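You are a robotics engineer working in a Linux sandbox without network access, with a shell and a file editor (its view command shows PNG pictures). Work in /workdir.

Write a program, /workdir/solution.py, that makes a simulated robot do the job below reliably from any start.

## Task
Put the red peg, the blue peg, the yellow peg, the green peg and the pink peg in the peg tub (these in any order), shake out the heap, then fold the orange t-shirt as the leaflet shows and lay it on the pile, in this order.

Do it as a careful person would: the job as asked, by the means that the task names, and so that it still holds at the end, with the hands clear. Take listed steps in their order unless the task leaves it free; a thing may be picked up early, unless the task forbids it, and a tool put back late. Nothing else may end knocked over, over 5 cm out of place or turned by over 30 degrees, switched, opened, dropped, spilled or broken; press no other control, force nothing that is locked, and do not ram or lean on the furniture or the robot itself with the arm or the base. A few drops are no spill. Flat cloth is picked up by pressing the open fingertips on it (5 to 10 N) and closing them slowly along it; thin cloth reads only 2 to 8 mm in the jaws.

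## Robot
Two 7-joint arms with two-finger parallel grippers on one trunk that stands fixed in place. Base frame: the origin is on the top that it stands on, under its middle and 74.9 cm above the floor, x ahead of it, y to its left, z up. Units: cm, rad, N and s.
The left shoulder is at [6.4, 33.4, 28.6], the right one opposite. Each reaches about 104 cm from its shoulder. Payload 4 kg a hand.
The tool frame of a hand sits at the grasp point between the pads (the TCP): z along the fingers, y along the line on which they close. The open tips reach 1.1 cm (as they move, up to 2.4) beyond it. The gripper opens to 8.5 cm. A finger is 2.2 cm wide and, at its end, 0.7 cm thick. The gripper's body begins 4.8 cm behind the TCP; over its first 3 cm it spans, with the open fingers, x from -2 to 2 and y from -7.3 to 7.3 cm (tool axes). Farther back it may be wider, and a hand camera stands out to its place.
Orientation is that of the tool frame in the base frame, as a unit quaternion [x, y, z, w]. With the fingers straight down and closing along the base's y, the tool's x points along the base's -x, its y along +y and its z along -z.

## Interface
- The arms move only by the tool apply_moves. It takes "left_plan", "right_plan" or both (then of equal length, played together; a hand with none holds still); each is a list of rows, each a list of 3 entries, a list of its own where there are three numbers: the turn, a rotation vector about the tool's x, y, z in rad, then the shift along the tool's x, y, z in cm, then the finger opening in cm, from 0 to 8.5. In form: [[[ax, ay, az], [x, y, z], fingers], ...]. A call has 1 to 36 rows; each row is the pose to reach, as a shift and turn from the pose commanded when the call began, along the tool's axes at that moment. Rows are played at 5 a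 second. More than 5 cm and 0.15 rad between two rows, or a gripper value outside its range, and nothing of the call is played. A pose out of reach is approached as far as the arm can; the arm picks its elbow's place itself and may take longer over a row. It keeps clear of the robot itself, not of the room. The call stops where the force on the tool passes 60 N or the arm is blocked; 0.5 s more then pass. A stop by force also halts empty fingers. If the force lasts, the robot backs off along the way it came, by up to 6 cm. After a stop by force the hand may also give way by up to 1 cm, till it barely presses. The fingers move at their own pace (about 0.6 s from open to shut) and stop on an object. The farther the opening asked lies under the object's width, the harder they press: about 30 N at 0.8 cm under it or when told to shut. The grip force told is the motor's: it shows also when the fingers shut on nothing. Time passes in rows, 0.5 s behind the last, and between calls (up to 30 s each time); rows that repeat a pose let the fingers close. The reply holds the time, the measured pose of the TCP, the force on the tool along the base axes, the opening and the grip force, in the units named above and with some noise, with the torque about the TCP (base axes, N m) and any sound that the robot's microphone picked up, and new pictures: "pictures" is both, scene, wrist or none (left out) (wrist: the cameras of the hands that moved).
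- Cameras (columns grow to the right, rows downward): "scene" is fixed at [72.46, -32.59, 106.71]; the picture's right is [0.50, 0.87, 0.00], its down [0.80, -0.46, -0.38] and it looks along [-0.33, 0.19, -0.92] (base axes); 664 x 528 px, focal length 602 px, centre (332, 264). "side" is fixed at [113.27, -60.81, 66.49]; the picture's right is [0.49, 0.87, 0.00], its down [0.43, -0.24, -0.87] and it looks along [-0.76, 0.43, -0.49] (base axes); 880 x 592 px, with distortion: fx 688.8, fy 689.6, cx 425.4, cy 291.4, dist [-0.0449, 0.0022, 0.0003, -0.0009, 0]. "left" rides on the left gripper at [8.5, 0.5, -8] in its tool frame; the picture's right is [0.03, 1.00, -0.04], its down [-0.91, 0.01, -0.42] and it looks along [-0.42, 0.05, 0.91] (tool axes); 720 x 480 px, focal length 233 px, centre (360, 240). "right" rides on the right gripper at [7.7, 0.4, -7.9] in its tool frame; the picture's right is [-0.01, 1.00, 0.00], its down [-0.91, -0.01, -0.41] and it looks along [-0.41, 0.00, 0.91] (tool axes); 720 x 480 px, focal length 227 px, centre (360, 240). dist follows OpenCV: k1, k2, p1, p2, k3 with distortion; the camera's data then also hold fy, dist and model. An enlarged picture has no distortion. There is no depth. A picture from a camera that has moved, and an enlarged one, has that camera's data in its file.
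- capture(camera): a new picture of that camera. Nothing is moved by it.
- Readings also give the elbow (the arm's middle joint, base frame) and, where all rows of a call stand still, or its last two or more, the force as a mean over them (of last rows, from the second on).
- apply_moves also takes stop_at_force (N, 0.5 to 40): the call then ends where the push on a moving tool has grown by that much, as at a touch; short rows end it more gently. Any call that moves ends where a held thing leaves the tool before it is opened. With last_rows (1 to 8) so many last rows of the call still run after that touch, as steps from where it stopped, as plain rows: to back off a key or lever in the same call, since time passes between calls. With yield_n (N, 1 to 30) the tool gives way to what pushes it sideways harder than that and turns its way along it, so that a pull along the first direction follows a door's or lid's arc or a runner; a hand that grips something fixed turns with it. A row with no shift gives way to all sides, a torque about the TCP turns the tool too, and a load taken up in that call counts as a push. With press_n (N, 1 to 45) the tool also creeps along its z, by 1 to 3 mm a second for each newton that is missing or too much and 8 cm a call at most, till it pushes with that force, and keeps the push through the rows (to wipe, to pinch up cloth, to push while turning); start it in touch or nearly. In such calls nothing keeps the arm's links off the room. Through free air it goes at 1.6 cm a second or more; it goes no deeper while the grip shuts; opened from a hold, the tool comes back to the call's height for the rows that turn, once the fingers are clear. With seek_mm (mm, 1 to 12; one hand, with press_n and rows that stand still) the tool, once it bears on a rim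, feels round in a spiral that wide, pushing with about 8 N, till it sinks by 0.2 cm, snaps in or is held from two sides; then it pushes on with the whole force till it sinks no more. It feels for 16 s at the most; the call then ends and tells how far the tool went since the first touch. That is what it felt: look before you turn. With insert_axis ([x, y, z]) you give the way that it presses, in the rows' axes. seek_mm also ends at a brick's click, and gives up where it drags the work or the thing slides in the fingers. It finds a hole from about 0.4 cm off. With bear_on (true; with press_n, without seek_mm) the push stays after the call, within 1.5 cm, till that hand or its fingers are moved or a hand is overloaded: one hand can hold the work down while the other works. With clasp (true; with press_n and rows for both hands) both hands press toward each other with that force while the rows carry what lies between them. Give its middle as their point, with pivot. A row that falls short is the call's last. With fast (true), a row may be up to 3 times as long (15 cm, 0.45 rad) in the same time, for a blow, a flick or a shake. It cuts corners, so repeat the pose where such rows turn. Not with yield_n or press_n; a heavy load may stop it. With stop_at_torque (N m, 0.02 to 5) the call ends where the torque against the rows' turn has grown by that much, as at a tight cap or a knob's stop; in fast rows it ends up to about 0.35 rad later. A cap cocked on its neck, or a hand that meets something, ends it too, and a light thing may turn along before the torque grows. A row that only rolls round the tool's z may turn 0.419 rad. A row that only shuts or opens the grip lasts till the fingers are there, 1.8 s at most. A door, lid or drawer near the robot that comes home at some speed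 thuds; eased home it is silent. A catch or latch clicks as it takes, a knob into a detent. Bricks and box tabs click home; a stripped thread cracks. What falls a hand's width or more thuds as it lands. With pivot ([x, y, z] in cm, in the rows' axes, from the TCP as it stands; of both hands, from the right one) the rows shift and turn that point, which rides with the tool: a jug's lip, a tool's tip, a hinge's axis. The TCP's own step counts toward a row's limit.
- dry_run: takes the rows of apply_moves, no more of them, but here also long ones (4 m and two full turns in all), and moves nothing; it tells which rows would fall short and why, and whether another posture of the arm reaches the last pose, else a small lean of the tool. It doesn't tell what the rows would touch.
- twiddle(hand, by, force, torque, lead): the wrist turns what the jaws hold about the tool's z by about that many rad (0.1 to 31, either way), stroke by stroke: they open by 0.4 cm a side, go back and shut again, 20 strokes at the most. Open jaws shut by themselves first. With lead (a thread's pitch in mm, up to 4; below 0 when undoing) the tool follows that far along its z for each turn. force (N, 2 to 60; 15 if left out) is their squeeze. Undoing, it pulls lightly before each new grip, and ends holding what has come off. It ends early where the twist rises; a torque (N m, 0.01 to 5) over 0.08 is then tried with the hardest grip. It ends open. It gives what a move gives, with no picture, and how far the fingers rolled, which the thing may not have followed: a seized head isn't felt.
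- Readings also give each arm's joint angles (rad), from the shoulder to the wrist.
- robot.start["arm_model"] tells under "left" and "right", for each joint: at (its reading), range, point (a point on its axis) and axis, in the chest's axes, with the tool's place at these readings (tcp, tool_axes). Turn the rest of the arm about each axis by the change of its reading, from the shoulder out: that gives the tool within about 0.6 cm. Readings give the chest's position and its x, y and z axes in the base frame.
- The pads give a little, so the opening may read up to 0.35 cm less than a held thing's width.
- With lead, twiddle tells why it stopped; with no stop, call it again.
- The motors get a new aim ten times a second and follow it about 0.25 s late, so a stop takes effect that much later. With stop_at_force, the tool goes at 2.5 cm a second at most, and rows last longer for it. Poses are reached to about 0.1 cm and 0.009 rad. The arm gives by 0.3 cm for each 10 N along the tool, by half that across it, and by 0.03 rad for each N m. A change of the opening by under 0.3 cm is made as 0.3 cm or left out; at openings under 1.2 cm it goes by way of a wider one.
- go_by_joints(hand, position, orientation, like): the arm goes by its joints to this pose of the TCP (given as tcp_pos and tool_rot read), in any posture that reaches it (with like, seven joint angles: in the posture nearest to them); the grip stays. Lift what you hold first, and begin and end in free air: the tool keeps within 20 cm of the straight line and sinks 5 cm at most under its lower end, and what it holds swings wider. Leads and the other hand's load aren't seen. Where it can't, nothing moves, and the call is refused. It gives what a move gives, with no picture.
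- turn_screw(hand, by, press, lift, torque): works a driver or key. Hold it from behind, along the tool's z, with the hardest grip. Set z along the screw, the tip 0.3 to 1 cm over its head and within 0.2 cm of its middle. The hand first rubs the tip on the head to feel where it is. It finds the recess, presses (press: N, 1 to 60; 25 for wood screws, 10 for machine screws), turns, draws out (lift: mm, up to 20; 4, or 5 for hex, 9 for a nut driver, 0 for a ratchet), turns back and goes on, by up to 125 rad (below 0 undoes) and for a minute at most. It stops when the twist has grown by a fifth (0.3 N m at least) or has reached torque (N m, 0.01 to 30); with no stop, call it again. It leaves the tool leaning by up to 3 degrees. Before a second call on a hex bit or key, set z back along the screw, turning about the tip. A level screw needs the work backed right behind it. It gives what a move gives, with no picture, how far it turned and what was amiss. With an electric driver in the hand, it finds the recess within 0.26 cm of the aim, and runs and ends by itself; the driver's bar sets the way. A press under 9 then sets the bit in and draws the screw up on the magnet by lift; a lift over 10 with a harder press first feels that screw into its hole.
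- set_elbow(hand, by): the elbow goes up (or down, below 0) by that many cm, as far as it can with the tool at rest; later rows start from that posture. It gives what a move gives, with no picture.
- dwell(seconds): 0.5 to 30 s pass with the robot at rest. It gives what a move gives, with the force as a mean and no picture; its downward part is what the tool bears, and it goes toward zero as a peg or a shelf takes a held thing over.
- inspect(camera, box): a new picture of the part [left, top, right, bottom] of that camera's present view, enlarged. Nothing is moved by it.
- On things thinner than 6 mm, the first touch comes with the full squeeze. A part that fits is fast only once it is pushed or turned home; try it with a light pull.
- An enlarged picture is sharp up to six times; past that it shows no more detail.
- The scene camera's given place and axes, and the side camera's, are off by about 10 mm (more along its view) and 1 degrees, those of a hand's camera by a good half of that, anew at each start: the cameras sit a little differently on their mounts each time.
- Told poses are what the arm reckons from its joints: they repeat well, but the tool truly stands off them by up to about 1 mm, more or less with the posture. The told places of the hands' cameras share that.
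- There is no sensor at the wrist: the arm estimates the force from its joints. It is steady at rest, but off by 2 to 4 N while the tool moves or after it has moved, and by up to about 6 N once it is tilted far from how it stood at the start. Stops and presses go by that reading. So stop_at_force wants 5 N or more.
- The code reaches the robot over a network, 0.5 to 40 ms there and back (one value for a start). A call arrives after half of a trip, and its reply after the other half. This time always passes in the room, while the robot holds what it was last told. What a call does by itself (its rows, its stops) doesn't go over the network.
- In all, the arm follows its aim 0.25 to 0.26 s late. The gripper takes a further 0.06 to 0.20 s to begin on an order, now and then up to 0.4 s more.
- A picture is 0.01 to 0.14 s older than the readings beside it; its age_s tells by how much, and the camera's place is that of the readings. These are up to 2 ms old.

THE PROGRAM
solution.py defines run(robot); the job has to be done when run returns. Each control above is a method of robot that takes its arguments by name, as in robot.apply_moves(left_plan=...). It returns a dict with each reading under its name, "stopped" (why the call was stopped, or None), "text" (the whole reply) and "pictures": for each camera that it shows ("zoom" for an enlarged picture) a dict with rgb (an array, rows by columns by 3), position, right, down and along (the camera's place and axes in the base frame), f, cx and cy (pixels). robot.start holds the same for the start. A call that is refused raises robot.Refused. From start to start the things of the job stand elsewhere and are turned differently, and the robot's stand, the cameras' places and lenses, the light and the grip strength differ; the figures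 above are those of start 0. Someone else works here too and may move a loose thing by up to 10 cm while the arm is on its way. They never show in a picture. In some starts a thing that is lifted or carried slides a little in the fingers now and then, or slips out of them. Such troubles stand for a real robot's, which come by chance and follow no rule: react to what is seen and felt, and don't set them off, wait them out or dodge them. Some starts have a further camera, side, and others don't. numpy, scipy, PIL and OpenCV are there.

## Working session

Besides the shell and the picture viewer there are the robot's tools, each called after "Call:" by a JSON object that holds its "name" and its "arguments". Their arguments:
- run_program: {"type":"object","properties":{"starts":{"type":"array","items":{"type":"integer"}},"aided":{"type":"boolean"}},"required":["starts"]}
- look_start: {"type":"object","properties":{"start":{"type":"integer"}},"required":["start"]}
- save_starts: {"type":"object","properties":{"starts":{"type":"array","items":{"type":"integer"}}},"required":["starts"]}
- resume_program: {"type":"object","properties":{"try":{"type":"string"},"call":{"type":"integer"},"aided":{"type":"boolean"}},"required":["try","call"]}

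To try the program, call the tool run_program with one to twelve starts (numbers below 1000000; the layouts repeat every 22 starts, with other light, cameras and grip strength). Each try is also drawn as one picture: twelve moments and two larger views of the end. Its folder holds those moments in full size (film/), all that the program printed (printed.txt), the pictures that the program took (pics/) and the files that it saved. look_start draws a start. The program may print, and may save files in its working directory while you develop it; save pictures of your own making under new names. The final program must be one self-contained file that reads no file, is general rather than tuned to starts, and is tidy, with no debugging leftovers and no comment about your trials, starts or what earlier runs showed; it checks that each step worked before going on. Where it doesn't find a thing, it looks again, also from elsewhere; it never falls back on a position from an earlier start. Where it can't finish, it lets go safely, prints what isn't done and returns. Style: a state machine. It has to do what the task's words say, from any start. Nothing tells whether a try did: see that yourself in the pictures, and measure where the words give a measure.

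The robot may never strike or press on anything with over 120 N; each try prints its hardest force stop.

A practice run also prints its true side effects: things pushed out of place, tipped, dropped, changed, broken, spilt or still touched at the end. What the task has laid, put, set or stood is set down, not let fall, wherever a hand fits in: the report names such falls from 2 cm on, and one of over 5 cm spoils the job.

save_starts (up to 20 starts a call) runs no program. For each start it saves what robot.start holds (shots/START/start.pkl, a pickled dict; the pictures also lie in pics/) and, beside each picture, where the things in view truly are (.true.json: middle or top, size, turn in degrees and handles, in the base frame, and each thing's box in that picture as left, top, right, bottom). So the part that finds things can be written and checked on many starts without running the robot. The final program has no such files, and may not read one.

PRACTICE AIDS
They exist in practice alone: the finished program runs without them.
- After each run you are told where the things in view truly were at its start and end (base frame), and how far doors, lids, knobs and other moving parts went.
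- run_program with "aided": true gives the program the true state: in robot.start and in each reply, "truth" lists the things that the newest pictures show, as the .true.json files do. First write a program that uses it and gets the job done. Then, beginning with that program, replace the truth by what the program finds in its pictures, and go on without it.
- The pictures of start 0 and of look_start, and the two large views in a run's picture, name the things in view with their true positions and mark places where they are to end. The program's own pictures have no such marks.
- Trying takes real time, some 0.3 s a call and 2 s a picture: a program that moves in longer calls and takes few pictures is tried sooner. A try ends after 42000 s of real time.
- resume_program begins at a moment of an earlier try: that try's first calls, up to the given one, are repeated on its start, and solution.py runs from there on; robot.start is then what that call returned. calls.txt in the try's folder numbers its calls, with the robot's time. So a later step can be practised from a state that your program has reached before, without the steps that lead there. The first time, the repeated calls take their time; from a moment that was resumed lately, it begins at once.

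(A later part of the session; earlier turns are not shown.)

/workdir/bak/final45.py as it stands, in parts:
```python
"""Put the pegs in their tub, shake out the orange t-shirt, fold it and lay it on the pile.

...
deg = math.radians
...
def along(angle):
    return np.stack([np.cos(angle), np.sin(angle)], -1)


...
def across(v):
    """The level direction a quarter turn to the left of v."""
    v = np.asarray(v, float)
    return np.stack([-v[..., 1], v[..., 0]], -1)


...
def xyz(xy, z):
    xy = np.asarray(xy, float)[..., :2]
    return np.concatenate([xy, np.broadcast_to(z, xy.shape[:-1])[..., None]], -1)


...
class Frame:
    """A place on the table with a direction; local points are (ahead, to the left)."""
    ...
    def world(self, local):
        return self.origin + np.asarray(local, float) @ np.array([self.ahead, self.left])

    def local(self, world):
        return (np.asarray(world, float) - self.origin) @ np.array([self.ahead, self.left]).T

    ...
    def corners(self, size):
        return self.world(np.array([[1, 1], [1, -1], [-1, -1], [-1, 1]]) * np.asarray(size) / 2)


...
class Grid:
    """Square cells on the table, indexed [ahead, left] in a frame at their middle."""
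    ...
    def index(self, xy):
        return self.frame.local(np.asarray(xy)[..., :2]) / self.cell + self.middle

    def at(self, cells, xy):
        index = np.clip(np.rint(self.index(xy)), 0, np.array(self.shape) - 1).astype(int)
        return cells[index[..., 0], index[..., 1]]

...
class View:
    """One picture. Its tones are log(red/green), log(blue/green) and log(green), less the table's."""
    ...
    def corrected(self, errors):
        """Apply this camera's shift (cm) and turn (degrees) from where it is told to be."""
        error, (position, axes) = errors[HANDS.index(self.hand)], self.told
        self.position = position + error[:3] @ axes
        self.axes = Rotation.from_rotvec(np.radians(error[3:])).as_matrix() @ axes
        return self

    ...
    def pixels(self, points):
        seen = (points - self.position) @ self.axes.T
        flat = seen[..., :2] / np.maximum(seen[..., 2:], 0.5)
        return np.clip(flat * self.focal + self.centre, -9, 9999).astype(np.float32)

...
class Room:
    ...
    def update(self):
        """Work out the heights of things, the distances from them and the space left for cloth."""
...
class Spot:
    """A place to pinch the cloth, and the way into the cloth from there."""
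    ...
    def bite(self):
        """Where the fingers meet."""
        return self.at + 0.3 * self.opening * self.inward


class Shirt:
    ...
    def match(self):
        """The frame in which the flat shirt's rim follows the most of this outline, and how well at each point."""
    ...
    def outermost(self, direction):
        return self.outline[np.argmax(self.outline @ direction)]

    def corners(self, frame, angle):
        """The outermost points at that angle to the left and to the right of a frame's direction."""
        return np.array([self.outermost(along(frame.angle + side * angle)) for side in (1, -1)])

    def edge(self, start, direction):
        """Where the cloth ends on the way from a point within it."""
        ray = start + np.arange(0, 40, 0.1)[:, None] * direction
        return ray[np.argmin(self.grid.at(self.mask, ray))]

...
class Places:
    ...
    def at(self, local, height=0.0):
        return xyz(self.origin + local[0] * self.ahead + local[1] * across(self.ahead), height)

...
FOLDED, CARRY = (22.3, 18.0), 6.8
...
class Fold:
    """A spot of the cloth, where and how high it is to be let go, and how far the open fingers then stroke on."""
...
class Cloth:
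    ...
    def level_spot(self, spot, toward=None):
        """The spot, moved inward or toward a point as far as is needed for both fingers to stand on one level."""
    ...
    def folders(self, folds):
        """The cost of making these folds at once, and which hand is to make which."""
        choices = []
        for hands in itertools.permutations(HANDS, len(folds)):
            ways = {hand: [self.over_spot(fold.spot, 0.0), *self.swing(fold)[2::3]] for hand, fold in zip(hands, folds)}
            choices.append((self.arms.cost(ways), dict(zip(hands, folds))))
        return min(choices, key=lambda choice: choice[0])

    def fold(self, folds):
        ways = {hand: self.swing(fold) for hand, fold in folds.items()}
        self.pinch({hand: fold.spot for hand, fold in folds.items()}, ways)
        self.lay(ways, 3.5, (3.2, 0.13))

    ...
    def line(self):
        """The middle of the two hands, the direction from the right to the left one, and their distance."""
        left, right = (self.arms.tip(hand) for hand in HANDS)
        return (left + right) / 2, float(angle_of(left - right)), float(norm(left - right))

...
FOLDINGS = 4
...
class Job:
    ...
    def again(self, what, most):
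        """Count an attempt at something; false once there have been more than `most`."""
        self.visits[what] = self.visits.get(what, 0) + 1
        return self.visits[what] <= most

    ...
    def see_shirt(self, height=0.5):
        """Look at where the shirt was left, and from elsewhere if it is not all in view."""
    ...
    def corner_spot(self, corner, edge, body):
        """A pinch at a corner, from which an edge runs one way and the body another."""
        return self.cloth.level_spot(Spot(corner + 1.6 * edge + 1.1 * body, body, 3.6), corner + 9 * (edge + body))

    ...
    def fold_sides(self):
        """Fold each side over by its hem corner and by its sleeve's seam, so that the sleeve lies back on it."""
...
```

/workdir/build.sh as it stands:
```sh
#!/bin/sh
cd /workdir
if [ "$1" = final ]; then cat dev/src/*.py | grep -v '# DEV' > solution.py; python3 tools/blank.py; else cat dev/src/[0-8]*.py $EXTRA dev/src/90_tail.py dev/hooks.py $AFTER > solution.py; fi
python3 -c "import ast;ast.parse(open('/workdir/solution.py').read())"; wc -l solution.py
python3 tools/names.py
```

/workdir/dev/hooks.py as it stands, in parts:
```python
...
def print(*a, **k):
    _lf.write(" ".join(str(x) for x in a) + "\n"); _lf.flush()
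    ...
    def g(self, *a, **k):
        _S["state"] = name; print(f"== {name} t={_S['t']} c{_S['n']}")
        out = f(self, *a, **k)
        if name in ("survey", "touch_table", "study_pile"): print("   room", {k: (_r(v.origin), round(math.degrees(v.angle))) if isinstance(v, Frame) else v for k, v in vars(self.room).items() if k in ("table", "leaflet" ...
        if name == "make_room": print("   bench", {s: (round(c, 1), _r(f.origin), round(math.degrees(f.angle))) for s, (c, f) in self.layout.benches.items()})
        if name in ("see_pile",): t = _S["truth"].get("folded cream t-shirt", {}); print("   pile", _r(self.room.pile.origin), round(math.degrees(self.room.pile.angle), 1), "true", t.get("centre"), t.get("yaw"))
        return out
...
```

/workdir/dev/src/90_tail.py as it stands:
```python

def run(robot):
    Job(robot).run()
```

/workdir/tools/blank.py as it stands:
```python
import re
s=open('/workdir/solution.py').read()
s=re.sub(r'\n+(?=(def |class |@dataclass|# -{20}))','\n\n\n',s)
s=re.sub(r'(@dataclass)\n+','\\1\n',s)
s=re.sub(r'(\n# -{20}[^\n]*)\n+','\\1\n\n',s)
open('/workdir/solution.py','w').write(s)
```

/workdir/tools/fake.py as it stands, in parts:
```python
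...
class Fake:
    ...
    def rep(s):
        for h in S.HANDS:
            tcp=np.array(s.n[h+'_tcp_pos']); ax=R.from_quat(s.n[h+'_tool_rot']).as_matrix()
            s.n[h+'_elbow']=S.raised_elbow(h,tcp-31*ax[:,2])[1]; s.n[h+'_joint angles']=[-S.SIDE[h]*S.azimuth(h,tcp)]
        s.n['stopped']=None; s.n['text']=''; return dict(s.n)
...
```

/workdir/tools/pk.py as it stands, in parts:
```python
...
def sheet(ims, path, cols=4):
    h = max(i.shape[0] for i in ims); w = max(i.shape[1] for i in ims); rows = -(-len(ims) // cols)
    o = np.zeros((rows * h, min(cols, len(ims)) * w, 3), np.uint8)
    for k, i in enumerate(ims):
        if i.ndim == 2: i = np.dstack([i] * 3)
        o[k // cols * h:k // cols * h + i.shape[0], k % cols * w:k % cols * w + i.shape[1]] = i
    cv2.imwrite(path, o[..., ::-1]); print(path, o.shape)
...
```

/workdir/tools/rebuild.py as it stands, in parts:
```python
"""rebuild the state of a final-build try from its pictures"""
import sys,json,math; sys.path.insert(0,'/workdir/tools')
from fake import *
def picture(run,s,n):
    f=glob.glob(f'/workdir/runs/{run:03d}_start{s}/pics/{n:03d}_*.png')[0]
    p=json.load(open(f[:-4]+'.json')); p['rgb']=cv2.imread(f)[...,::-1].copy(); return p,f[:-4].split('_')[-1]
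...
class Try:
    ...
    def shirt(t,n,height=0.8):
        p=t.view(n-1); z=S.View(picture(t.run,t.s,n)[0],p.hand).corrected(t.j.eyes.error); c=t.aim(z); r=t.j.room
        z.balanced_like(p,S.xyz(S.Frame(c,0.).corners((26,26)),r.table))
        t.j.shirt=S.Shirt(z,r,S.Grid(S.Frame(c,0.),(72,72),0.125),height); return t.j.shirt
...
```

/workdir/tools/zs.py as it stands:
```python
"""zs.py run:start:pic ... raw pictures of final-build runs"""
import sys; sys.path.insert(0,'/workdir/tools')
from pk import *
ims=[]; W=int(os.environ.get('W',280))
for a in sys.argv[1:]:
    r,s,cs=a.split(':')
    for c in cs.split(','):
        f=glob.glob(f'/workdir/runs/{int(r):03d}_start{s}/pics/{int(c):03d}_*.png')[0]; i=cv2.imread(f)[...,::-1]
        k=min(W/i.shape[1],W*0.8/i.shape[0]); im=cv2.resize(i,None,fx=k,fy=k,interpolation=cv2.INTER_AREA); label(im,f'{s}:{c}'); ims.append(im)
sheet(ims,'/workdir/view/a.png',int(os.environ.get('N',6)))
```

```bash
cd /workdir && cat > solution.py <<'E'
def run(robot):
    print(robot.start["text"])
    for camera in ("scene", "right", "left"):
        robot.capture(camera=camera)
E
sed -n 1,330p dev/src/10_arms.py
```

```text
# ---------------------------------------------------------------- the arms

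SHOULDER = {hand: np.array([6.0, 33.0 * SIDE[hand], 28.6]) for hand in HANDS}
REST = {hand: np.array([42.0, 44.0 * SIDE[hand], 36.0]) for hand in HANDS}
UPPER_ARM, FOREARM, WRIST_TO_TCP = 42.1, 31.4, 31.0
UNDOABLE = 30.0

# The longest step and turn of a row; the last of these needs fast rows.
GENTLE, STEADY, BRISK = (2.5, 0.12), (4.2, 0.13), (9.0, 0.3)

# How far each ball of the hand and of the arm may stand off its place, as the arm picks its elbow's place itself.
SWAY = np.array([0, 0, 0, 0.5, 1.0] + [0] * 8 + [1.5, 2.5, 3.2, 3.5, 3.2, 2.5, 1.5])


def hand_balls(grip):
    """Balls (x, y, z, radius) that enclose the hand, in its tool frame; the first five lie on its axis."""
    finger, knuckle = grip / 2 + 0.4, 3.0 + grip / 4
    return np.array([(0, 0, -3, 1.5), (0, 0, -11, 4.5), (0, 0, -17, 4.2), (0, 0, -24, 4.5), (0, 0, -31, 5.2),
                     (0, finger, -1, 1.0), (0, -finger, -1, 1.0), (0, knuckle, -5.5, 2.3), (0, -knuckle, -5.5, 2.3),
                     (8.5, 0, -8.5, 2.6), (-3.9, 0, -11, 2.3), (6, 2.3, -17.5, 3), (6, -2.3, -17.5, 3)], float)


def tip_offset(axes, grip):
    """From the TCP to the point between the fingertips that is level with their lowest edge."""
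    beyond = np.sqrt(5.715 ** 2 - (np.asarray(grip) / 2 - 0.55) ** 2) - 3.27
    lower = np.abs(axes[..., 2, 1]) * (0.6 + np.asarray(grip) / 2)
    return axes[..., 2] * beyond[..., None] - axes[..., 0] * np.clip(5 * axes[..., 2:, 0], -1, 1) - lower[..., None] * UP


def tool_axes(heading, lean):
    """The camera's side faces `heading`; then the fingertips swing out from straight down by `lean`."""
    turn = Rotation.from_rotvec(xyz(-across(lean), 0.0)) * Rotation.from_rotvec(np.asarray(heading)[..., None] * UP)
    return turn.as_matrix() * [1, -1, -1]


def tool_of(poses):
    """The TCP and tool axes of poses, which are (fingertip x, y, z, heading, lean x, lean y, grip)."""
    axes = tool_axes(poses[..., 3], poses[..., 4:6])
    return poses[..., :3] - tip_offset(axes, poses[..., 6]), axes


def azimuth(hand, point):
    return angle_of(np.asarray(point)[..., :2] - SHOULDER[hand][:2])


def raised_elbow(hand, wrist):
    """The centre of the circle that the elbow can swing round, and the elbow at its highest."""
    span = np.clip(norm(wrist - SHOULDER[hand]), 12.0, UPPER_ARM + FOREARM - 0.05)[..., None]
    line = unit(wrist - SHOULDER[hand])
    foot = (UPPER_ARM ** 2 - FOREARM ** 2 + span ** 2) / (2 * span)
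    centre = SHOULDER[hand] + foot * line
    return centre, centre + np.sqrt(UPPER_ARM ** 2 - foot ** 2) * unit(UP - line * line[..., 2:])


def strain(hand, points):
    """A quick measure of how awkward places are for a hand's fingertips."""
    radius = norm(points[..., :2] - SHOULDER[hand][:2])
    upright, leaning = (np.sqrt(over(72.0 ** 2 - (points[..., 2] + 33.4 * math.cos(lean) - 28.6) ** 2))
                        + 33.4 * math.sin(lean) for lean in (deg(10), deg(60)))
    far = 2.0 * (over(radius, upright) / (leaning - upright)) ** 2 + 3.0 * over(radius, leaning - 1)
    near = (over(28.0, radius) / 8) ** 3 + (over(17.0, norm(points[..., :2])) / 4) ** 2
    return far + near + over(15.0, norm(points[..., :2] - SHOULDER[OTHER[hand]][:2]))


def pair_strain(left, right):
    """The same for both hands, with the cost of arms that come close or cross."""
    gaps = []
    for hand, own, other in (("left", left, right), ("right", right, left)):
        arm, offset = own[..., :2] - SHOULDER[hand][:2], other[..., :2] - SHOULDER[hand][:2]
        beside = -SIDE[hand] * (across(unit(arm)) * offset).sum(-1)
        gaps.append(np.where((unit(arm) * offset).sum(-1) < norm(arm), beside, norm(offset - arm)))
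    return strain("left", left) + strain("right", right) + (over(11.0, np.minimum(*gaps)) / 7) ** 2


@dataclass
class Way:
    """A point of a path for the fingertips; the planner picks how the hand is turned there."""
    at: np.ndarray
    grip: float = 0.0
    jaws: float = None          # if given, the jaws close level, along this direction
    slack: float = 0.0          # or up to this far off it
    tilt: float = deg(50)       # and the hand tilts about that line by no more than this
    cant: float = 0.0           # how far the jaws may be out of level
    pitch: float = 0.0          # the tilt about the jaws' line from which `tilt` counts
    scoop: np.ndarray = 0.0     # the lean from which `cant` counts
    lean: np.ndarray = None     # if given, the lean that would be best
    beside: tuple = None        # if given, the frame, size and height of a thing that stands close by
    turn: float = 0.0           # how far what is held has turned since the last point
    rigid: float = 0.0          # how much it matters that the hand neither twists nor pitches against what it holds
    sees: np.ndarray = None     # if given, `at` is a place for the camera, which has to see these points


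class Stances:
    """Poses of a hand, with the room they need and their cost; with `most`, only so many of the cheapest."""

    def __init__(self, hand, poses, cost, room, most=None):
        tcp, axes = tool_of(poses)
        shoulder, wrist = SHOULDER[hand], tcp - WRIST_TO_TCP * axes[..., 2]
        elbow = raised_elbow(hand, wrist)[1]
        on_hand = hand_balls(poses[:, 6].max())
        on_arm = [wrist + f * (elbow - wrist) for f in (0.25, 0.5, 0.75, 1.0)]
        sunk = raised_elbow(hand, wrist + unit(wrist - shoulder))[1]
        on_arm += [sunk + f * (shoulder - sunk) for f in (0.2, 0.4, 0.6)]
        balls = np.concatenate([tcp[:, None] + on_hand[:, :3] @ axes.transpose(0, 2, 1), np.stack(on_arm, 1)], 1)
        self.radii = np.array([*on_hand[:, 3], 4.6, 4.6, 4.8, 6.0, 5.0, 5.0, 5.0])
        cost = cost + self._joint_cost(shoulder, elbow, wrist, axes) + 0.5 * norm(poses[:, 4:6])
        keep = cost < cost.min() + (25 if most else np.inf)
        cost, poses, balls = cost[keep], poses[keep], balls[keep]
        bulky = self.radii > 2
        columns = np.min([np.hypot(norm(balls[:, :13, :2] - s[:2]), over(balls[:, :13, 2], 33.0)) - 2.5 * (s is not shoulder)
                          for s in SHOULDER.values()], 0) - np.where(balls[:, :13, 2] > 20, 6.0, 4.6)
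        spare = room.distance(balls) - self.radii
        cost += 3.0 * over(1.5, spare)[:, bulky].sum(1) + 0.3 * over(4.0, spare[:, bulky].min(1))
        cost += 1.2 * over(5.5, spare[:, 13:].min(1)) + 3.0 * np.clip(3.5 - spare[:, 17:].min(1), 0.0, 3.0)
        cost += 6.0 * over(self.radii + 0.5, balls[..., 2] - room.table)[:, bulky].sum(1)
        cost += 3.0 * over(self.radii[:13] + 1.5, columns).sum(1)
        keep = np.argsort(cost)[:most] if most else slice(None)
        self.poses, self.cost, self.balls = poses[keep], cost[keep], balls[keep]

    @staticmethod
    def _joint_cost(shoulder, elbow, wrist, axes):
        span, forearm = norm(wrist - shoulder), unit(wrist - elbow)
        outward = unit(xyz(wrist - shoulder, 0.0))
        pitch = np.arcsin((unit(elbow - shoulder) * outward).sum(-1))
        hinge = np.cross(forearm, axes[..., 2])
        bend = np.arccos(np.clip((forearm * axes[..., 2]).sum(-1), -1, 1))
        droop = np.arcsin(np.clip((hinge * np.cross(UP, outward)).sum(-1), -1, 1))
        roll = np.arccos(np.clip(-(unit(hinge) * axes[..., 1]).sum(-1), -1, 1))
        return (12 * over(span, 72.0) + 0.05 * over(span, 62.0) + 12 * over(26.0, span) + 1.5 * over(deg(10), pitch)
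                + 40 * over(bend, deg(110)) + 20 * over(deg(18), droop) + 20 * over(roll, deg(145)) + 0.04 * roll ** 2)

    def gaps_to(self, other, choice, slim):
        """The gaps to one pose of the other arm; a slim arm has nothing standing off its axis."""
        use = np.r_[0:5, 13:20] if slim else np.arange(20)
        balls, radii = other.balls[choice, use], (other.radii + SWAY)[use]
        flat = self.balls.reshape(-1, 3)
        apart = np.sqrt(over((flat ** 2).sum(1)[:, None] + (balls ** 2).sum(1) - 2 * flat @ balls.T))
        return ((apart - radii).min(1).reshape(len(self.poses), -1) - self.radii - SWAY).min(1)

    def gaps(self, other):
        """The gaps to the other arm, pose by pose."""
        apart = norm(self.balls[:, :, None] - other.balls[:, None])
        return (apart - (self.radii + SWAY)[:, None] - other.radii - SWAY).min((1, 2))


class Arms:
    """Plans and plays the moves of both arms."""

    def __init__(self, robot, room):
        self.robot, self.room, self.now = robot, room, robot.start
        self.grip = {hand: min(8.5, self.opening(hand)) for hand in HANDS}
        self.meetings = 0
        self.pressing = {}      # the commanded axes of hands that give under a press
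        self.mount = {}
        for hand in HANDS:
            picture = robot.start["pictures"].get(hand) or robot.capture(camera=hand)["pictures"][hand]
            tcp, axes = self.tool(hand)
            self.mount[hand] = ((picture["position"] - tcp) @ axes,
                                np.array([picture["right"], picture["down"], picture["along"]]) @ axes,
                                np.array([picture["cx"], picture["cy"]]) / picture["f"])

    def tool(self, hand):
        return np.array(self.now[hand + "_tcp_pos"]), Rotation.from_quat(self.now[hand + "_tool_rot"]).as_matrix()

    def pose(self, hand):
        tcp, axes = self.tool(hand)
        tip = tcp + tip_offset(axes, self.grip[hand])
        lean = unit(axes[:2, 2]) * math.acos(min(1.0, -axes[2, 2]))
        upright = Rotation.from_rotvec(xyz(across(lean), 0.0)).apply(axes[:, 0])
        heading = azimuth(hand, tip) + wrap(angle_of(upright) - azimuth(hand, tip))
        return np.array([*tip, heading, *lean, self.grip[hand]])

    def tip(self, hand):
        return self.pose(hand)[:3]

    def opening(self, hand):
        return float(self.now[hand + "_opening"])

    def force(self, hand):
        return np.array(self.now[hand + "_wrist_force"])

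    def call(self, control, **arguments):
        try:
            reply = getattr(self.robot, control)(**arguments)
        except self.robot.Refused as refusal:
            raise Trouble(f"{control} was refused: {refusal}") from refusal
        if "left_tcp_pos" in reply:
            self.now = reply
        if control in ("apply_moves", "go_by_joints"):
            self.pressing = {}
        return reply

    # ---- planning

    def nearness(self, gap):
        """The cost of a gap between the arms; it grows each time that they have been in each other's way."""
        return 6.0 * over(1.2, gap) + (0.25 + 0.5 * min(self.meetings, 3)) * over(4.5, gap)

    def stances(self, hand, way):
        facing = azimuth(hand, way.at)
        if way.jaws is None:
            turn, out, side = (np.radians(a).ravel() for a in np.meshgrid(
                np.arange(-150, 151, 15), (-45, -30, -15, 0, 12, 24, 36, 48, 60, 70), (-32, -14, 0, 14, 32)))
            heading = round(facing / deg(15)) * deg(15) + turn
            lean, cost = out[:, None] * along(facing) + side[:, None] * across(along(facing)), 0 * turn
        else:
            off, flip, out, side = (a.ravel() for a in np.meshgrid(
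                np.linspace(-way.slack, way.slack, 1 + 2 * math.ceil(way.slack / deg(15) - 0.01)), (-1, 0, 1),
                np.linspace(-way.tilt, way.tilt, 1 + 2 * math.ceil(way.tilt / deg(7))),
                np.linspace(-way.cant, way.cant, 1 + 2 * math.ceil(way.cant / deg(8)))))
            heading = facing + wrap(way.jaws + math.pi / 2 + off - facing, math.pi) + flip * math.pi
            lean = (way.pitch + out[:, None]) * along(heading) + side[:, None] * across(along(heading)) + way.scoop
            cost = 4 * off ** 2 + 99 * (np.abs(heading - facing) > deg(165))
            cost += out ** 2 + 20 * side ** 2 if way.lean is None else 0
        if way.lean is not None:
            cost += 2.5 * norm(lean - way.lean) ** 2
        if way.beside:
            (frame, size, top), axes, balls = way.beside, tool_axes(heading, lean), hand_balls(way.grip)
            points = way.at + balls[:, :3] @ axes.transpose(0, 2, 1) - tip_offset(axes, way.grip)[:, None]
            outside = xyz(np.abs(frame.local(points[..., :2])) - np.divide(size, 2), points[..., 2] - way.at[2] - top)
            cost += 4 * over(balls[:, 3], norm(over(outside))).sum(1) + 0.4 * over(norm(points[:, 4] - SHOULDER[hand]), 69.0)
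        tips = np.tile(np.asarray(way.at, float), (len(heading), 1))
        if way.sees is not None:
            shifts = np.repeat([-24.0, -16.0, -8.0, 0.0, 10.0], len(heading))
            heading, lean = np.tile(heading, 5), np.tile(lean, (5, 1))
            tips, cost = self._viewpoints(hand, way, way.at + shifts[:, None] * xyz(along(facing), 0.0), heading, lean)
            cost += 0.1 * np.abs(shifts)
        keep = cost < cost.min() + 12
        poses = np.column_stack([tips, heading, lean, np.full(len(tips), way.grip)])
        return Stances(hand, poses[keep], cost[keep], self.room, 450)

    def _viewpoints(self, hand, way, cameras, heading, lean):
        """The fingertips' places for these places of the camera, and the cost of what it would miss."""
        offset, camera_axes, half_field = self.mount[hand]
        axes = tool_axes(heading, lean)
        rays = unit(way.sees - cameras[:, None]) @ axes
        seen = rays @ camera_axes.T
        outside = over(np.abs(np.arctan2(seen[..., :2], seen[..., 2:])), np.arctan(half_field) - 0.05).sum(-1)
        covered = over(np.arctan2(-rays[..., 0], rays[..., 2]), math.atan2(offset[0] - 1.8, 2.5 - offset[2]))
        return cameras - axes @ offset + tip_offset(axes, way.grip), 25 * (outside + covered).max(1)

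    def plan(self, ways, from_here=True):
        """The cheapest poses through each hand's ways, and the cost of the worst point and of the whole.

        For a way that is None, the hand stays as it stands now.
        """
        count = len(next(iter(ways.values())))
        stances, steps = {}, {}
        for hand in HANDS if from_here else ways:
            path = [None] * from_here + ways.get(hand, [None] * count)
            still = Stances(hand, self.pose(hand)[None], 0.0, self.room)
            still.cost[:] = 0
            known = {key: self.stances(hand, way) if way else still for key, way in {id(way): way for way in path}.items()}
            stances[hand] = [known[id(way)] for way in path]
            steps[hand] = [self._step_cost(a.poses, b.poses, *((way.turn, way.rigid) if a is not b and way else ()))
                           for a, b, way in zip(stances[hand], stances[hand][1:], path[1:])]
        extra = {hand: [0.0] * len(stances[hand]) for hand in stances}
        chosen = {hand: self._cheapest(stances[hand], steps[hand], extra[hand]) for hand in stances}
        for slim, hand in itertools.product((True, False), HANDS) if len(stances) == 2 else ():
            extra[hand] = [self.nearness(own.gaps_to(other, choice, slim)) for own, other, choice
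                           in zip(stances[hand], stances[OTHER[hand]], chosen[OTHER[hand]][0])]
            chosen[hand] = self._cheapest(stances[hand], steps[hand], extra[hand])
        worst = max((stance.cost + more)[choice] for hand in stances for stance, more, choice
                    in list(zip(stances[hand], extra[hand], chosen[hand][0]))[-count:])
        poses = {hand: np.array([s.poses[c] for s, c in zip(stances[hand], chosen[hand][0])])[-count:] for hand in ways}
        return poses, worst, sum(total for _, total in chosen.values())

    @staticmethod
    def _step_cost(before, after, turn=0.0, rigid=0.0):
        before, after = before.astype(np.float32), after.astype(np.float32)
        twist = np.abs(after[None, :, 3] - before[:, None, 3] - np.float32(turn))
        swing = np.hypot(after[None, :, 4] - before[:, None, 4], after[None, :, 5] - before[:, None, 5])
        stiff = 1.5 if max(before[0, 6], after[0, 6]) < 2 else 0.15
        short = 1 + 20 * math.exp(-norm(after[0, :3] - before[0, :3]) / 3)
        first, second = ((poses[:, 4:6] * along(poses[:, 3])).sum(1) for poses in (before, after))
        wrench = twist + np.abs(second - first[:, None])
        return short * (stiff * twist + 0.3 * swing) + 0.2 * twist ** 2 + 0.6 * swing ** 2 + rigid * wrench

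    @staticmethod
    def _cheapest(stances, steps, extra):
        total, back = stances[0].cost + extra[0], []
        for stance, step, more in zip(stances[1:], steps, extra[1:]):
            through = total[:, None].astype(np.float32) + step
            back.append(through.argmin(0))
            total = through.min(0) + stance.cost + more
        choices = [int(total.argmin())]
        for pointers in reversed(back):
            choices.insert(0, int(pointers[choices[0]]))
        return choices, float(total.min())

    def cost(self, ways):
        return self.plan(ways, from_here=False)[2]

    def route(self, ways, then):
        """Poses through the ways from which those in `then` can follow, the cost of the worst point, and the arms' least gap.

        More points are put in where the straight way between two poses is worse than either.
        """
        more = max(map(len, then.values()), default=0)
        for _ in range(3):
            count = len(next(iter(ways.values())))
            poses, worst, _ = self.plan({hand: path + then.get(hand, path[-1:] * more) for hand, path in ways.items()})
            paths = {hand: np.vstack([self.pose(hand), *poses.get(hand, [self.pose(hand)] * count)[:count]]) for hand in HANDS}
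            left, right = (Stances(hand, np.linspace(path[:-1], path[1:], 7).reshape(-1, 7), 0.0, self.room)
                           for hand, path in paths.items())
            gaps = left.gaps(right)
            cost = (np.maximum(left.cost, right.cost) + self.nearness(gaps)).reshape(7, count)
            excess = cost.max(0) - np.maximum(cost[0], cost[-1])
            if excess.max() < 2:
                break
            ways = {hand: list(path) for hand, path in ways.items()}
            for k, (hand, path) in itertools.product(np.flatnonzero(excess >= 2)[::-1], ways.items()):
                way = path[k] and replace(path[k], turn=path[k].turn / 2)
                path[k:k + 1] = [way and Way(paths[hand][k:k + 2, :3].mean(0), way.grip, turn=way.turn, rigid=way.rigid), way]
        return {hand: paths[hand][1:] for hand in ways}, max(worst, excess.max()), gaps.min()

    # ---- moving

    def play(self, poses, pace=STEADY, hold=0, **options):
        """Go through the poses; returns whether a touch that was asked for ended the move."""
        paths = {hand: [self.pose(hand)] for hand in poses}
        for goals in zip(*poses.values()):
            stretches = [(path[-1], goal) for path, goal in zip(paths.values(), goals)]
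            landing = pace[0] > 5 and any(goal[2] < min(start[2] - 1, self.room.table + 10) for start, goal in stretches)
            rows = next((n for n in range(1, 60) if all(self._within(hand, np.linspace(*stretch, n + 1), STEADY if landing else pace)
                                                        for hand, stretch in zip(paths, stretches))), 60)
            for path, stretch in zip(paths.values(), stretches):
                path.extend(np.linspace(*stretch, rows + 1)[1:])
        paths = {hand: np.array(path[1:] + path[-1:] * hold) for hand, path in paths.items()}
        if pace[0] > 5:
```

Call:
{"name": "resume_program", "arguments": {"try": "056_start240", "call": 190}}

```text
start 240: the program ran to its end; ended at 390 s after 3 calls; force stops 1, the hardest at 60 N; side effects: wa peg board was pushed out of place; picture: runs/057_start240/film.png
truly, at the start (base frame, cm): red peg middle [23.6, -16.3, 0.7], turned 177.0 degrees; peg tub inside top [12.8, -9.6, 0.5], turned 83.0 degrees; blue peg middle [24.0, -10.9, 0.7], turned 171.0 degrees; yellow peg middle [25.2, -5.6, 0.7], turned 174.0 degrees; green peg middle [35.2, -25.9, -0.2], turned -60.0 degrees; pink peg middle [36.7, -9.6, 0.7], turned 91.0 degrees; orange t-shirt middle [30.9, 19.6, 2.1], its own corners (two of the hem, then the upper outer ends) [[38.4, 20.2, 0.0], [34.6, 20.8, -0.6], [28.4, 30.7, -0.7], [37.5, 17.4, -0.7]], the middle of its top edge [24.6, 22.5, -0.7], 19% lying open; peg board middle [22.8, -10.7, -0.3], turned 83.0 degrees
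truly, at the end (base frame, cm): red peg middle [25.2, -29.8, 1.1], turned 168.0 degrees; peg tub inside top [24.6, -33.6, 0.5], turned 82.0 degrees; blue peg middle [24.1, -37.2, 1.1], turned 172.0 degrees; yellow peg middle [24.7, -33.4, 1.1], turned 169.0 degrees; green peg middle [25.4, -31.2, 1.3], turned -8.0 degrees; pink peg middle [24.3, -35.2, 1.5], turned 172.0 degrees; orange t-shirt middle [27.4, 0.6, 0.0], its own corners (two of the hem, then the upper outer ends) [[37.7, -24.0, -0.6], [6.7, -15.5, 0.0], [24.7, 11.0, 0.5], [43.3, 7.1, -0.7]], the middle of its top edge [27.3, 19.8, -0.6], 73% lying open; peg tub middle [24.6, -33.6, 1.9], turned 82.0 degrees; peg board middle [34.6, -34.9, -0.3], turned 82.0 degrees; folded cream t-shirt middle [27.9, 53.5, 3.2], turned 96.0 degrees; folded blue t-shirt middle [27.7, 53.8, 1.1], turned 93.0 degrees; pile board middle [28.0, 54.0, -0.3], turned 95.0 degrees
t: 389.7
left_tcp_pos: [42.01, 44.01, 38.28]
left_tool_rot: [1.0, 0.002, 0.0, -0.004]
left_wrist_force: [-0.4, -0.8, 0.5]
left_moment: [-0.07, -0.36, 0.07]
left_opening: 3.53
left_grasp_force: 0.0
left_joint angles: [0.017, 0.145, 0.375, 1.466, -0.047, 1.538, 0.354]
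left_elbow: [12.3, 33.5, 70.2]
right_tcp_pos: [10.77, -18.06, 1.82]
right_tool_rot: [0.81, 0.545, -0.18, 0.121]
right_wrist_force: [0.9, 1.7, 3.2]
right_moment: [-0.1, 0.2, 0.0]
right_opening: 0.0
right_grasp_force: 29.0
right_joint angles: [1.126, 0.691, -0.129, 2.382, 0.117, 0.513, -0.173]
right_elbow: [18.01, -9.1, 61.01]
right joints allow a turn about the tool's z of: [3.491, -4.887]
chest position: [0.0, 0.0, 28.6]
chest axes: [[1.0, 0.0, 0.0], [0.0, 1.0, 0.0], [0.0, 0.0, 1.0]]
stops so far: 1, the hardest at 60 N
stopped in row 1 (right hand): the force on the tool passed its limit at 60 N (the readings are from after the stop); the commanded pose is now the measured one
```

```bash
cd /workdir && cp bak/final45.py solution.py; ls runs/057*/pics
```

```text
229_scene.json
229_scene.png
230_right.json
230_right.png
231_left.json
231_left.png
```

```bash
cd /workdir && W=760 N=2 python3 tools/zs.py 57:240:229,230; grep -n "POSTS\|def surface\|def highest\|self.floor" dev/src/*.py | cut -c1-190; sed -n '/def update/,/def distance/p' dev/src/25_room.py
```

```text
/workdir/view/a.png (604, 1520, 3)
dev/src/25_room.py:10:POSTS = ((0.0, 0.0), (6.0, 33.0), (6.0, -33.0))
dev/src/25_room.py:115:        self.floor = np.zeros(grid.shape)
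dev/src/25_room.py:117:            self.floor[grid.box(board, PEG_BOARD)] = BOARD_TOP
dev/src/25_room.py:128:        posts = np.min([norm(grid.xy - post) for post in POSTS], 0)
dev/src/25_room.py:140:    def surface(self, xy):
dev/src/25_room.py:145:    def highest(self, xy, within):
dev/src/25_room.py:280:        blocked += 3 * over(10.5, norm(peg.frame.world((shift, 0)) - POSTS).min())
dev/src/40_cloth.py:35:        free = room.grid.at(room.top, corners) & (norm(corners[..., None, :] - POSTS).min(-1) > 6.0)
    def update(self):
        """Work out the heights of things, the distances from them and the space left for cloth."""
        grid = self.grid
        pile, board, tub = (self.supposed.get(name, getattr(self, name)) for name in ("pile", "board", "tub"))
        self.floor = np.zeros(grid.shape)
        if board:
            self.floor[grid.box(board, PEG_BOARD)] = BOARD_TOP
        self.heights = np.zeros(grid.shape)
        if pile:
            self.heights[grid.box(pile, PILE_BOARD)] = BOARD_TOP
            self.heights[grid.box(pile, PILE)] = FULL_PILE_TOP
        if tub:
            self.heights[grid.box(tub, TUB)] = TUB_TOP
        if self.leaflet:
            side, half = self.leaflet.local(grid.xy)[..., 1], LEAFLET[1] / 2 + 1
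            roof = np.interp(side, [-half, LEAFLET_RIDGE - 1, LEAFLET_RIDGE + 1, half], [1, LEAFLET_TOP, LEAFLET_TOP, 1])
            self.heights = np.where(grid.box(self.leaflet, np.add(LEAFLET, 1)), roof, self.heights)
        posts = np.min([norm(grid.xy - post) for post in POSTS], 0)
        self.clear = np.minimum(grid.depth(self.heights == 0), posts - 6.0)
        self.inland = grid.depth(self.top)
        self.levels = np.array([h for h in np.arange(2.0, LEAFLET_TOP + 1, 2.5) if (self.heights >= h).any()])
        self.gaps = np.dstack([np.zeros(grid.shape + (0,))] + [over(grid.depth(self.heights < h), 0.5) for h in self.levels])

    def distance(self, points):
```

View /workdir/view/a.png

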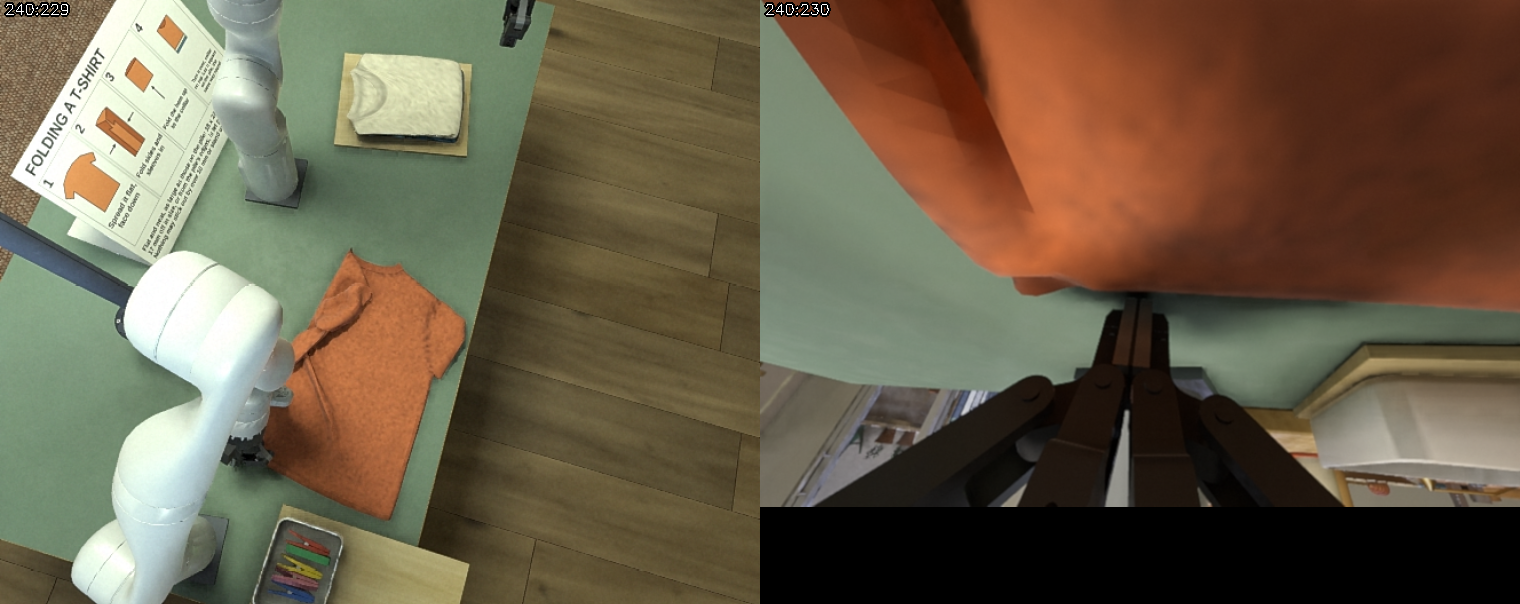

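```bash
cd /workdir && python3 - <<'E'
import sys; sys.path.insert(0,'tools'); from ed import F
with F('70') as f:
    f.rep('''            shirt, inward = self.see_shirt() if k else shirt, -side * frame.left
            sleeve = min(17.0, side * frame.local(shirt.edge(frame.world((33, 0)), -inward))[1] - 1.3)
            seam = Spot(frame.world((33, side * sleeve)), inward, 3.0)
            hem = self.corner_spot(shirt.corners(frame, deg(135))[k], frame.ahead, inward)
            folds = []
            for spot, crease, stroke in ((cloth.level_spot(seam), 8.8, 1.0), (hem, 8.45, 3.2)):
                ahead, left = frame.local(spot.bite)
                folds.append(Fold(spot, frame.world((ahead, 2 * side * crease - left)), 1.5, stroke))
            together, singly = cloth.folders(folds), [cloth.folders([fold]) for fold in folds]
            for _, work in [together] if together[0] < singly[0][0] + singly[1][0] + 10 else singly:
                cloth.fold(work)
        return self.fold_hem
''','''            folds = self.side_folds(self.see_shirt() if k else shirt, side)
            together, sleeve, hem = (cloth.folders(part) for part in (folds, folds[:1], folds[1:]))
            if together[0] < sleeve[0] + hem[0] + 10:
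                cloth.fold(together[1])
            else:
                cloth.fold(sleeve[1])       # which draws the hem's corner along a little
                cloth.fold(cloth.folders(self.side_folds(self.see_shirt(), side)[1:])[1])
        return self.fold_hem

    def side_folds(self, shirt, side):
        """The folds of the sleeve and of the hem's corner on the left (1) or the right (-1)."""
        frame, inward, folds = self.frame, -side * self.frame.left, []
        sleeve = min(17.0, side * frame.local(shirt.edge(frame.world((33, 0)), -inward))[1] - 1.3)
        seam = self.cloth.level_spot(Spot(frame.world((33, side * sleeve)), inward, 3.0))
        hem = self.corner_spot(shirt.outermost(along(frame.angle + side * deg(135))), frame.ahead, inward)
        for spot, crease, stroke in ((seam, 8.8, 1.0), (hem, 8.45, 3.2)):
            ahead, left = frame.local(spot.bite)
            folds.append(Fold(spot, frame.world((ahead, 2 * side * crease - left)), 1.5, stroke))
        return folds
''')
    f.rep('self.visits["lay"] = self.visits["tuck"] = 0','self.visits["lay"] = self.visits["tuck"] = self.visits["move the shirt"] = 0')
    f.rep('self.again("fold the hem", 9)','self.again("fold the hem", 2 * FOLDINGS)')
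    f.rep('self.again("fetch the pile", 9)','self.again("fetch the pile", 2 * FOLDINGS + 2)')
    f.rep('self.again("take back", 6)','self.again("take back", 2 * FOLDINGS)')
    f.rep('''    def good_enough(self, *excesses):''','''    def spent(self):
        """The share of the attempts that is used up; at 1, too few are left to begin anew."""
        return max((self.visits["fold"] - 1) / (FOLDINGS - 1), (self.visits["shake out"] - 3) / (SHAKINGS - 9))

    def good_enough(self, *excesses):''')
    f.rep('(0.0 if self.visits["fold"] < FOLDINGS else 1.5)','(0.0 if self.spent() < 1 else 1.5)')
    f.rep('np.abs(size - FOLDED - (0.3, 0.0)) - 1.7','np.abs(size - FOLDED - 0.3) - 1.7')
    f.rep('np.interp(self.visits["fold"], (1, FOLDINGS - 1), (0.0, 0.45))','np.interp(self.spent(), (0.0, 0.2, 0.8), (0.0, 0.2, 0.45))')
    f.rep('may_refold = self.visits["fold"] < FOLDINGS','may_refold = self.spent() < 1')
with F('50') as f: f.rep('FOLDINGS = 4','FOLDINGS, SHAKINGS = 6, 19')
with F('60') as f: f.rep('self.again("shake out", 11)','self.again("shake out", SHAKINGS)')
E
./build.sh final; diff bak/final45.py solution.py | grep -c '^[<>]'; awk 'length>140' solution.py | wc -l
cat > /tmp/t.py <<'E'
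import sys; sys.path.insert(0,'/workdir/tools')
from rebuild import *
t=Try(56,240,-0.7); j=t.j; r=j.room
r.board=S.Frame(np.array([34.6,-34.9]),r.board.angle); r.tub=S.Frame(np.array([24.6,-33.6]),r.tub.angle); r.update()
sh=t.shirt(212,0.5); j.frame=sh.match()[0]; j.visits['shake out']=1
seq=iter([234,259,259,259]); log=[]
j.see_shirt=lambda *a: t.shirt(next(seq),0.5)
j.cloth.fold=lambda work: [log.append(f) or print(h,'at',f.spot.at.round(1),'bite',f.spot.bite.round(1),'to',j.frame.local(f.target).round(1)) for h,f in work.items()]
print(j.fold_sides().__name__, j.spent())
old=j.side_folds(sh,1)[1].spot
v=S.View(picture(56,240,234)[0],'left').corrected(j.eyes.error); g=S.Grid(S.Frame(old.at,j.frame.angle),(24,24),0.05)
im=cv2.remap(v.rgb,v.pixels(S.xyz(g.xy,-0.2)),None,cv2.INTER_LINEAR)
px=lambda p: tuple(int(round(c)) for c in g.index(p)[::-1])
for s,c in((old,(0,0,255)),(log[1].spot,(255,255,255))):
    for k in(1,-1):
        p=s.at+k*s.opening/2*s.inward; cv2.line(im,px(p+1.1*S.across(s.inward)),px(p-1.1*S.across(s.inward)),c,2)
sheet([im],'/workdir/view/a.png',1)
E
python3 /tmp/t.py
```

```text
2397 solution.py
undefined spot pt 680
53
0
left at [ 9.6 13.9] bite [10.5 13.8] to [33.   1.5]
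right at [  8.3 -14. ] bite [  9.4 -14.1] to [5.2 3.1]
left at [43.4  9.7] bite [42.5  9.8] to [33.  -1.5]
right at [ 35.7 -22. ] bite [ 34.6 -21.9] to [ 0.6 -4.7]
fold_hem 0.0
/workdir/view/a.png (480, 480, 3)
```

View /workdir/view/a.png

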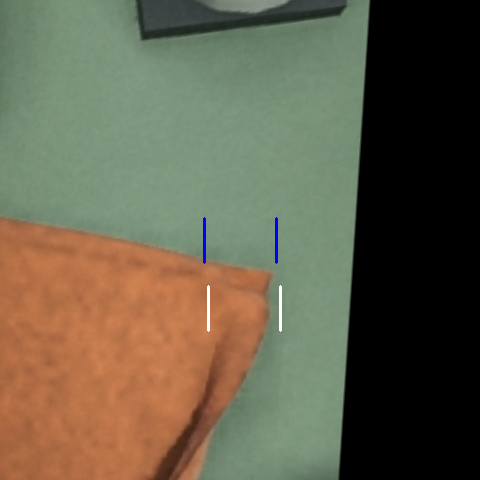

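```bash
cd /workdir && python3 - <<'E'
import sys; sys.path.insert(0,'tools'); from ed import F
with F('70') as f:
    f.rep('''                cloth.fold(cloth.folders(self.side_folds(self.see_shirt(), side)[1:])[1])
''','''                corner = self.side_folds(self.see_shirt(), side)[1].spot
                cloth.fold(cloth.folders([replace(folds[1], spot=corner)])[1])
''')
E
./build.sh final && python3 /tmp/t.py && cp solution.py bak/final46.py && cp -r dev/src bak/src46; diff bak/final45.py solution.py
```

```text
2398 solution.py
undefined spot pt 680
left at [ 9.6 13.9] bite [10.5 13.8] to [33.   1.5]
right at [  8.3 -14. ] bite [  9.4 -14.1] to [1.8 3.3]
left at [43.4  9.7] bite [42.5  9.8] to [33.  -1.5]
right at [ 35.7 -22. ] bite [ 34.6 -21.9] to [ 0.6 -4.7]
fold_hem 0.0
/workdir/view/a.png (480, 480, 3)
1660c1660
< FOLDINGS = 4
---
> FOLDINGS, SHAKINGS = 6, 19
2015c2015
<         if not self.again("shake out", 11):
---
>         if not self.again("shake out", SHAKINGS):
2134c2134
<         self.visits["lay"] = self.visits["tuck"] = 0
---
>         self.visits["lay"] = self.visits["tuck"] = self.visits["move the shirt"] = 0
2141,2151c2141,2148
<             shirt, inward = self.see_shirt() if k else shirt, -side * frame.left
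<             sleeve = min(17.0, side * frame.local(shirt.edge(frame.world((33, 0)), -inward))[1] - 1.3)
<             seam = Spot(frame.world((33, side * sleeve)), inward, 3.0)
<             hem = self.corner_spot(shirt.corners(frame, deg(135))[k], frame.ahead, inward)
<             folds = []
<             for spot, crease, stroke in ((cloth.level_spot(seam), 8.8, 1.0), (hem, 8.45, 3.2)):
<                 ahead, left = frame.local(spot.bite)
<                 folds.append(Fold(spot, frame.world((ahead, 2 * side * crease - left)), 1.5, stroke))
<             together, singly = cloth.folders(folds), [cloth.folders([fold]) for fold in folds]
<             for _, work in [together] if together[0] < singly[0][0] + singly[1][0] + 10 else singly:
<                 cloth.fold(work)
---
>             folds = self.side_folds(self.see_shirt() if k else shirt, side)
>             together, sleeve, hem = (cloth.folders(part) for part in (folds, folds[:1], folds[1:]))
>             if together[0] < sleeve[0] + hem[0] + 10:
>                 cloth.fold(together[1])
>             else:
>                 cloth.fold(sleeve[1])       # which draws the hem's corner along a little
>                 corner = self.side_folds(self.see_shirt(), side)[1].spot
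>                 cloth.fold(cloth.folders([replace(folds[1], spot=corner)])[1])
2153a2151,2161
>     def side_folds(self, shirt, side):
>         """The folds of the sleeve and of the hem's corner on the left (1) or the right (-1)."""
>         frame, inward, folds = self.frame, -side * self.frame.left, []
>         sleeve = min(17.0, side * frame.local(shirt.edge(frame.world((33, 0)), -inward))[1] - 1.3)
>         seam = self.cloth.level_spot(Spot(frame.world((33, side * sleeve)), inward, 3.0))
>         hem = self.corner_spot(shirt.outermost(along(frame.angle + side * deg(135))), frame.ahead, inward)
>         for spot, crease, stroke in ((seam, 8.8, 1.0), (hem, 8.45, 3.2)):
>             ahead, left = frame.local(spot.bite)
>             folds.append(Fold(spot, frame.world((ahead, 2 * side * crease - left)), 1.5, stroke))
>         return folds
> 
2164c2172
<                 and self.again("fold the hem", 9)):
---
>                 and self.again("fold the hem", 2 * FOLDINGS)):
2191a2200,2203
>     def spent(self):
>         """The share of the attempts that is used up; at 1, too few are left to begin anew."""
>         return max((self.visits["fold"] - 1) / (FOLDINGS - 1), (self.visits["shake out"] - 3) / (SHAKINGS - 9))
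> 
2194c2206
<         return max(excesses) < (0.0 if self.visits["fold"] < FOLDINGS else 1.5)
---
>         return max(excesses) < (0.0 if self.spent() < 1 else 1.5)
2206c2218
<             return self.fetch_pile if self.again("fetch the pile", 9) else self.give_up
---
>             return self.fetch_pile if self.again("fetch the pile", 2 * FOLDINGS + 2) else self.give_up
2307c2319
<         excess = max(*np.abs(size - FOLDED - (0.3, 0.0)) - 1.7, off_edges - 1.95, shirt.sticks_out(frame, size) - 1.05)
---
>         excess = max(*np.abs(size - FOLDED - 0.3) - 1.7, off_edges - 1.95, shirt.sticks_out(frame, size) - 1.05)
2309,2310c2321,2322
<         neat = shirt.face_up and square and excess < np.interp(self.visits["fold"], (1, FOLDINGS - 1), (0.0, 0.45))
<         may_refold = self.visits["fold"] < FOLDINGS
---
>         neat = shirt.face_up and square and excess < np.interp(self.spent(), (0.0, 0.2, 0.8), (0.0, 0.2, 0.45))
>         may_refold = self.spent() < 1
2316c2328
<         elif may_refold and self.again("take back", 6):
---
>         elif may_refold and self.again("take back", 2 * FOLDINGS):
```

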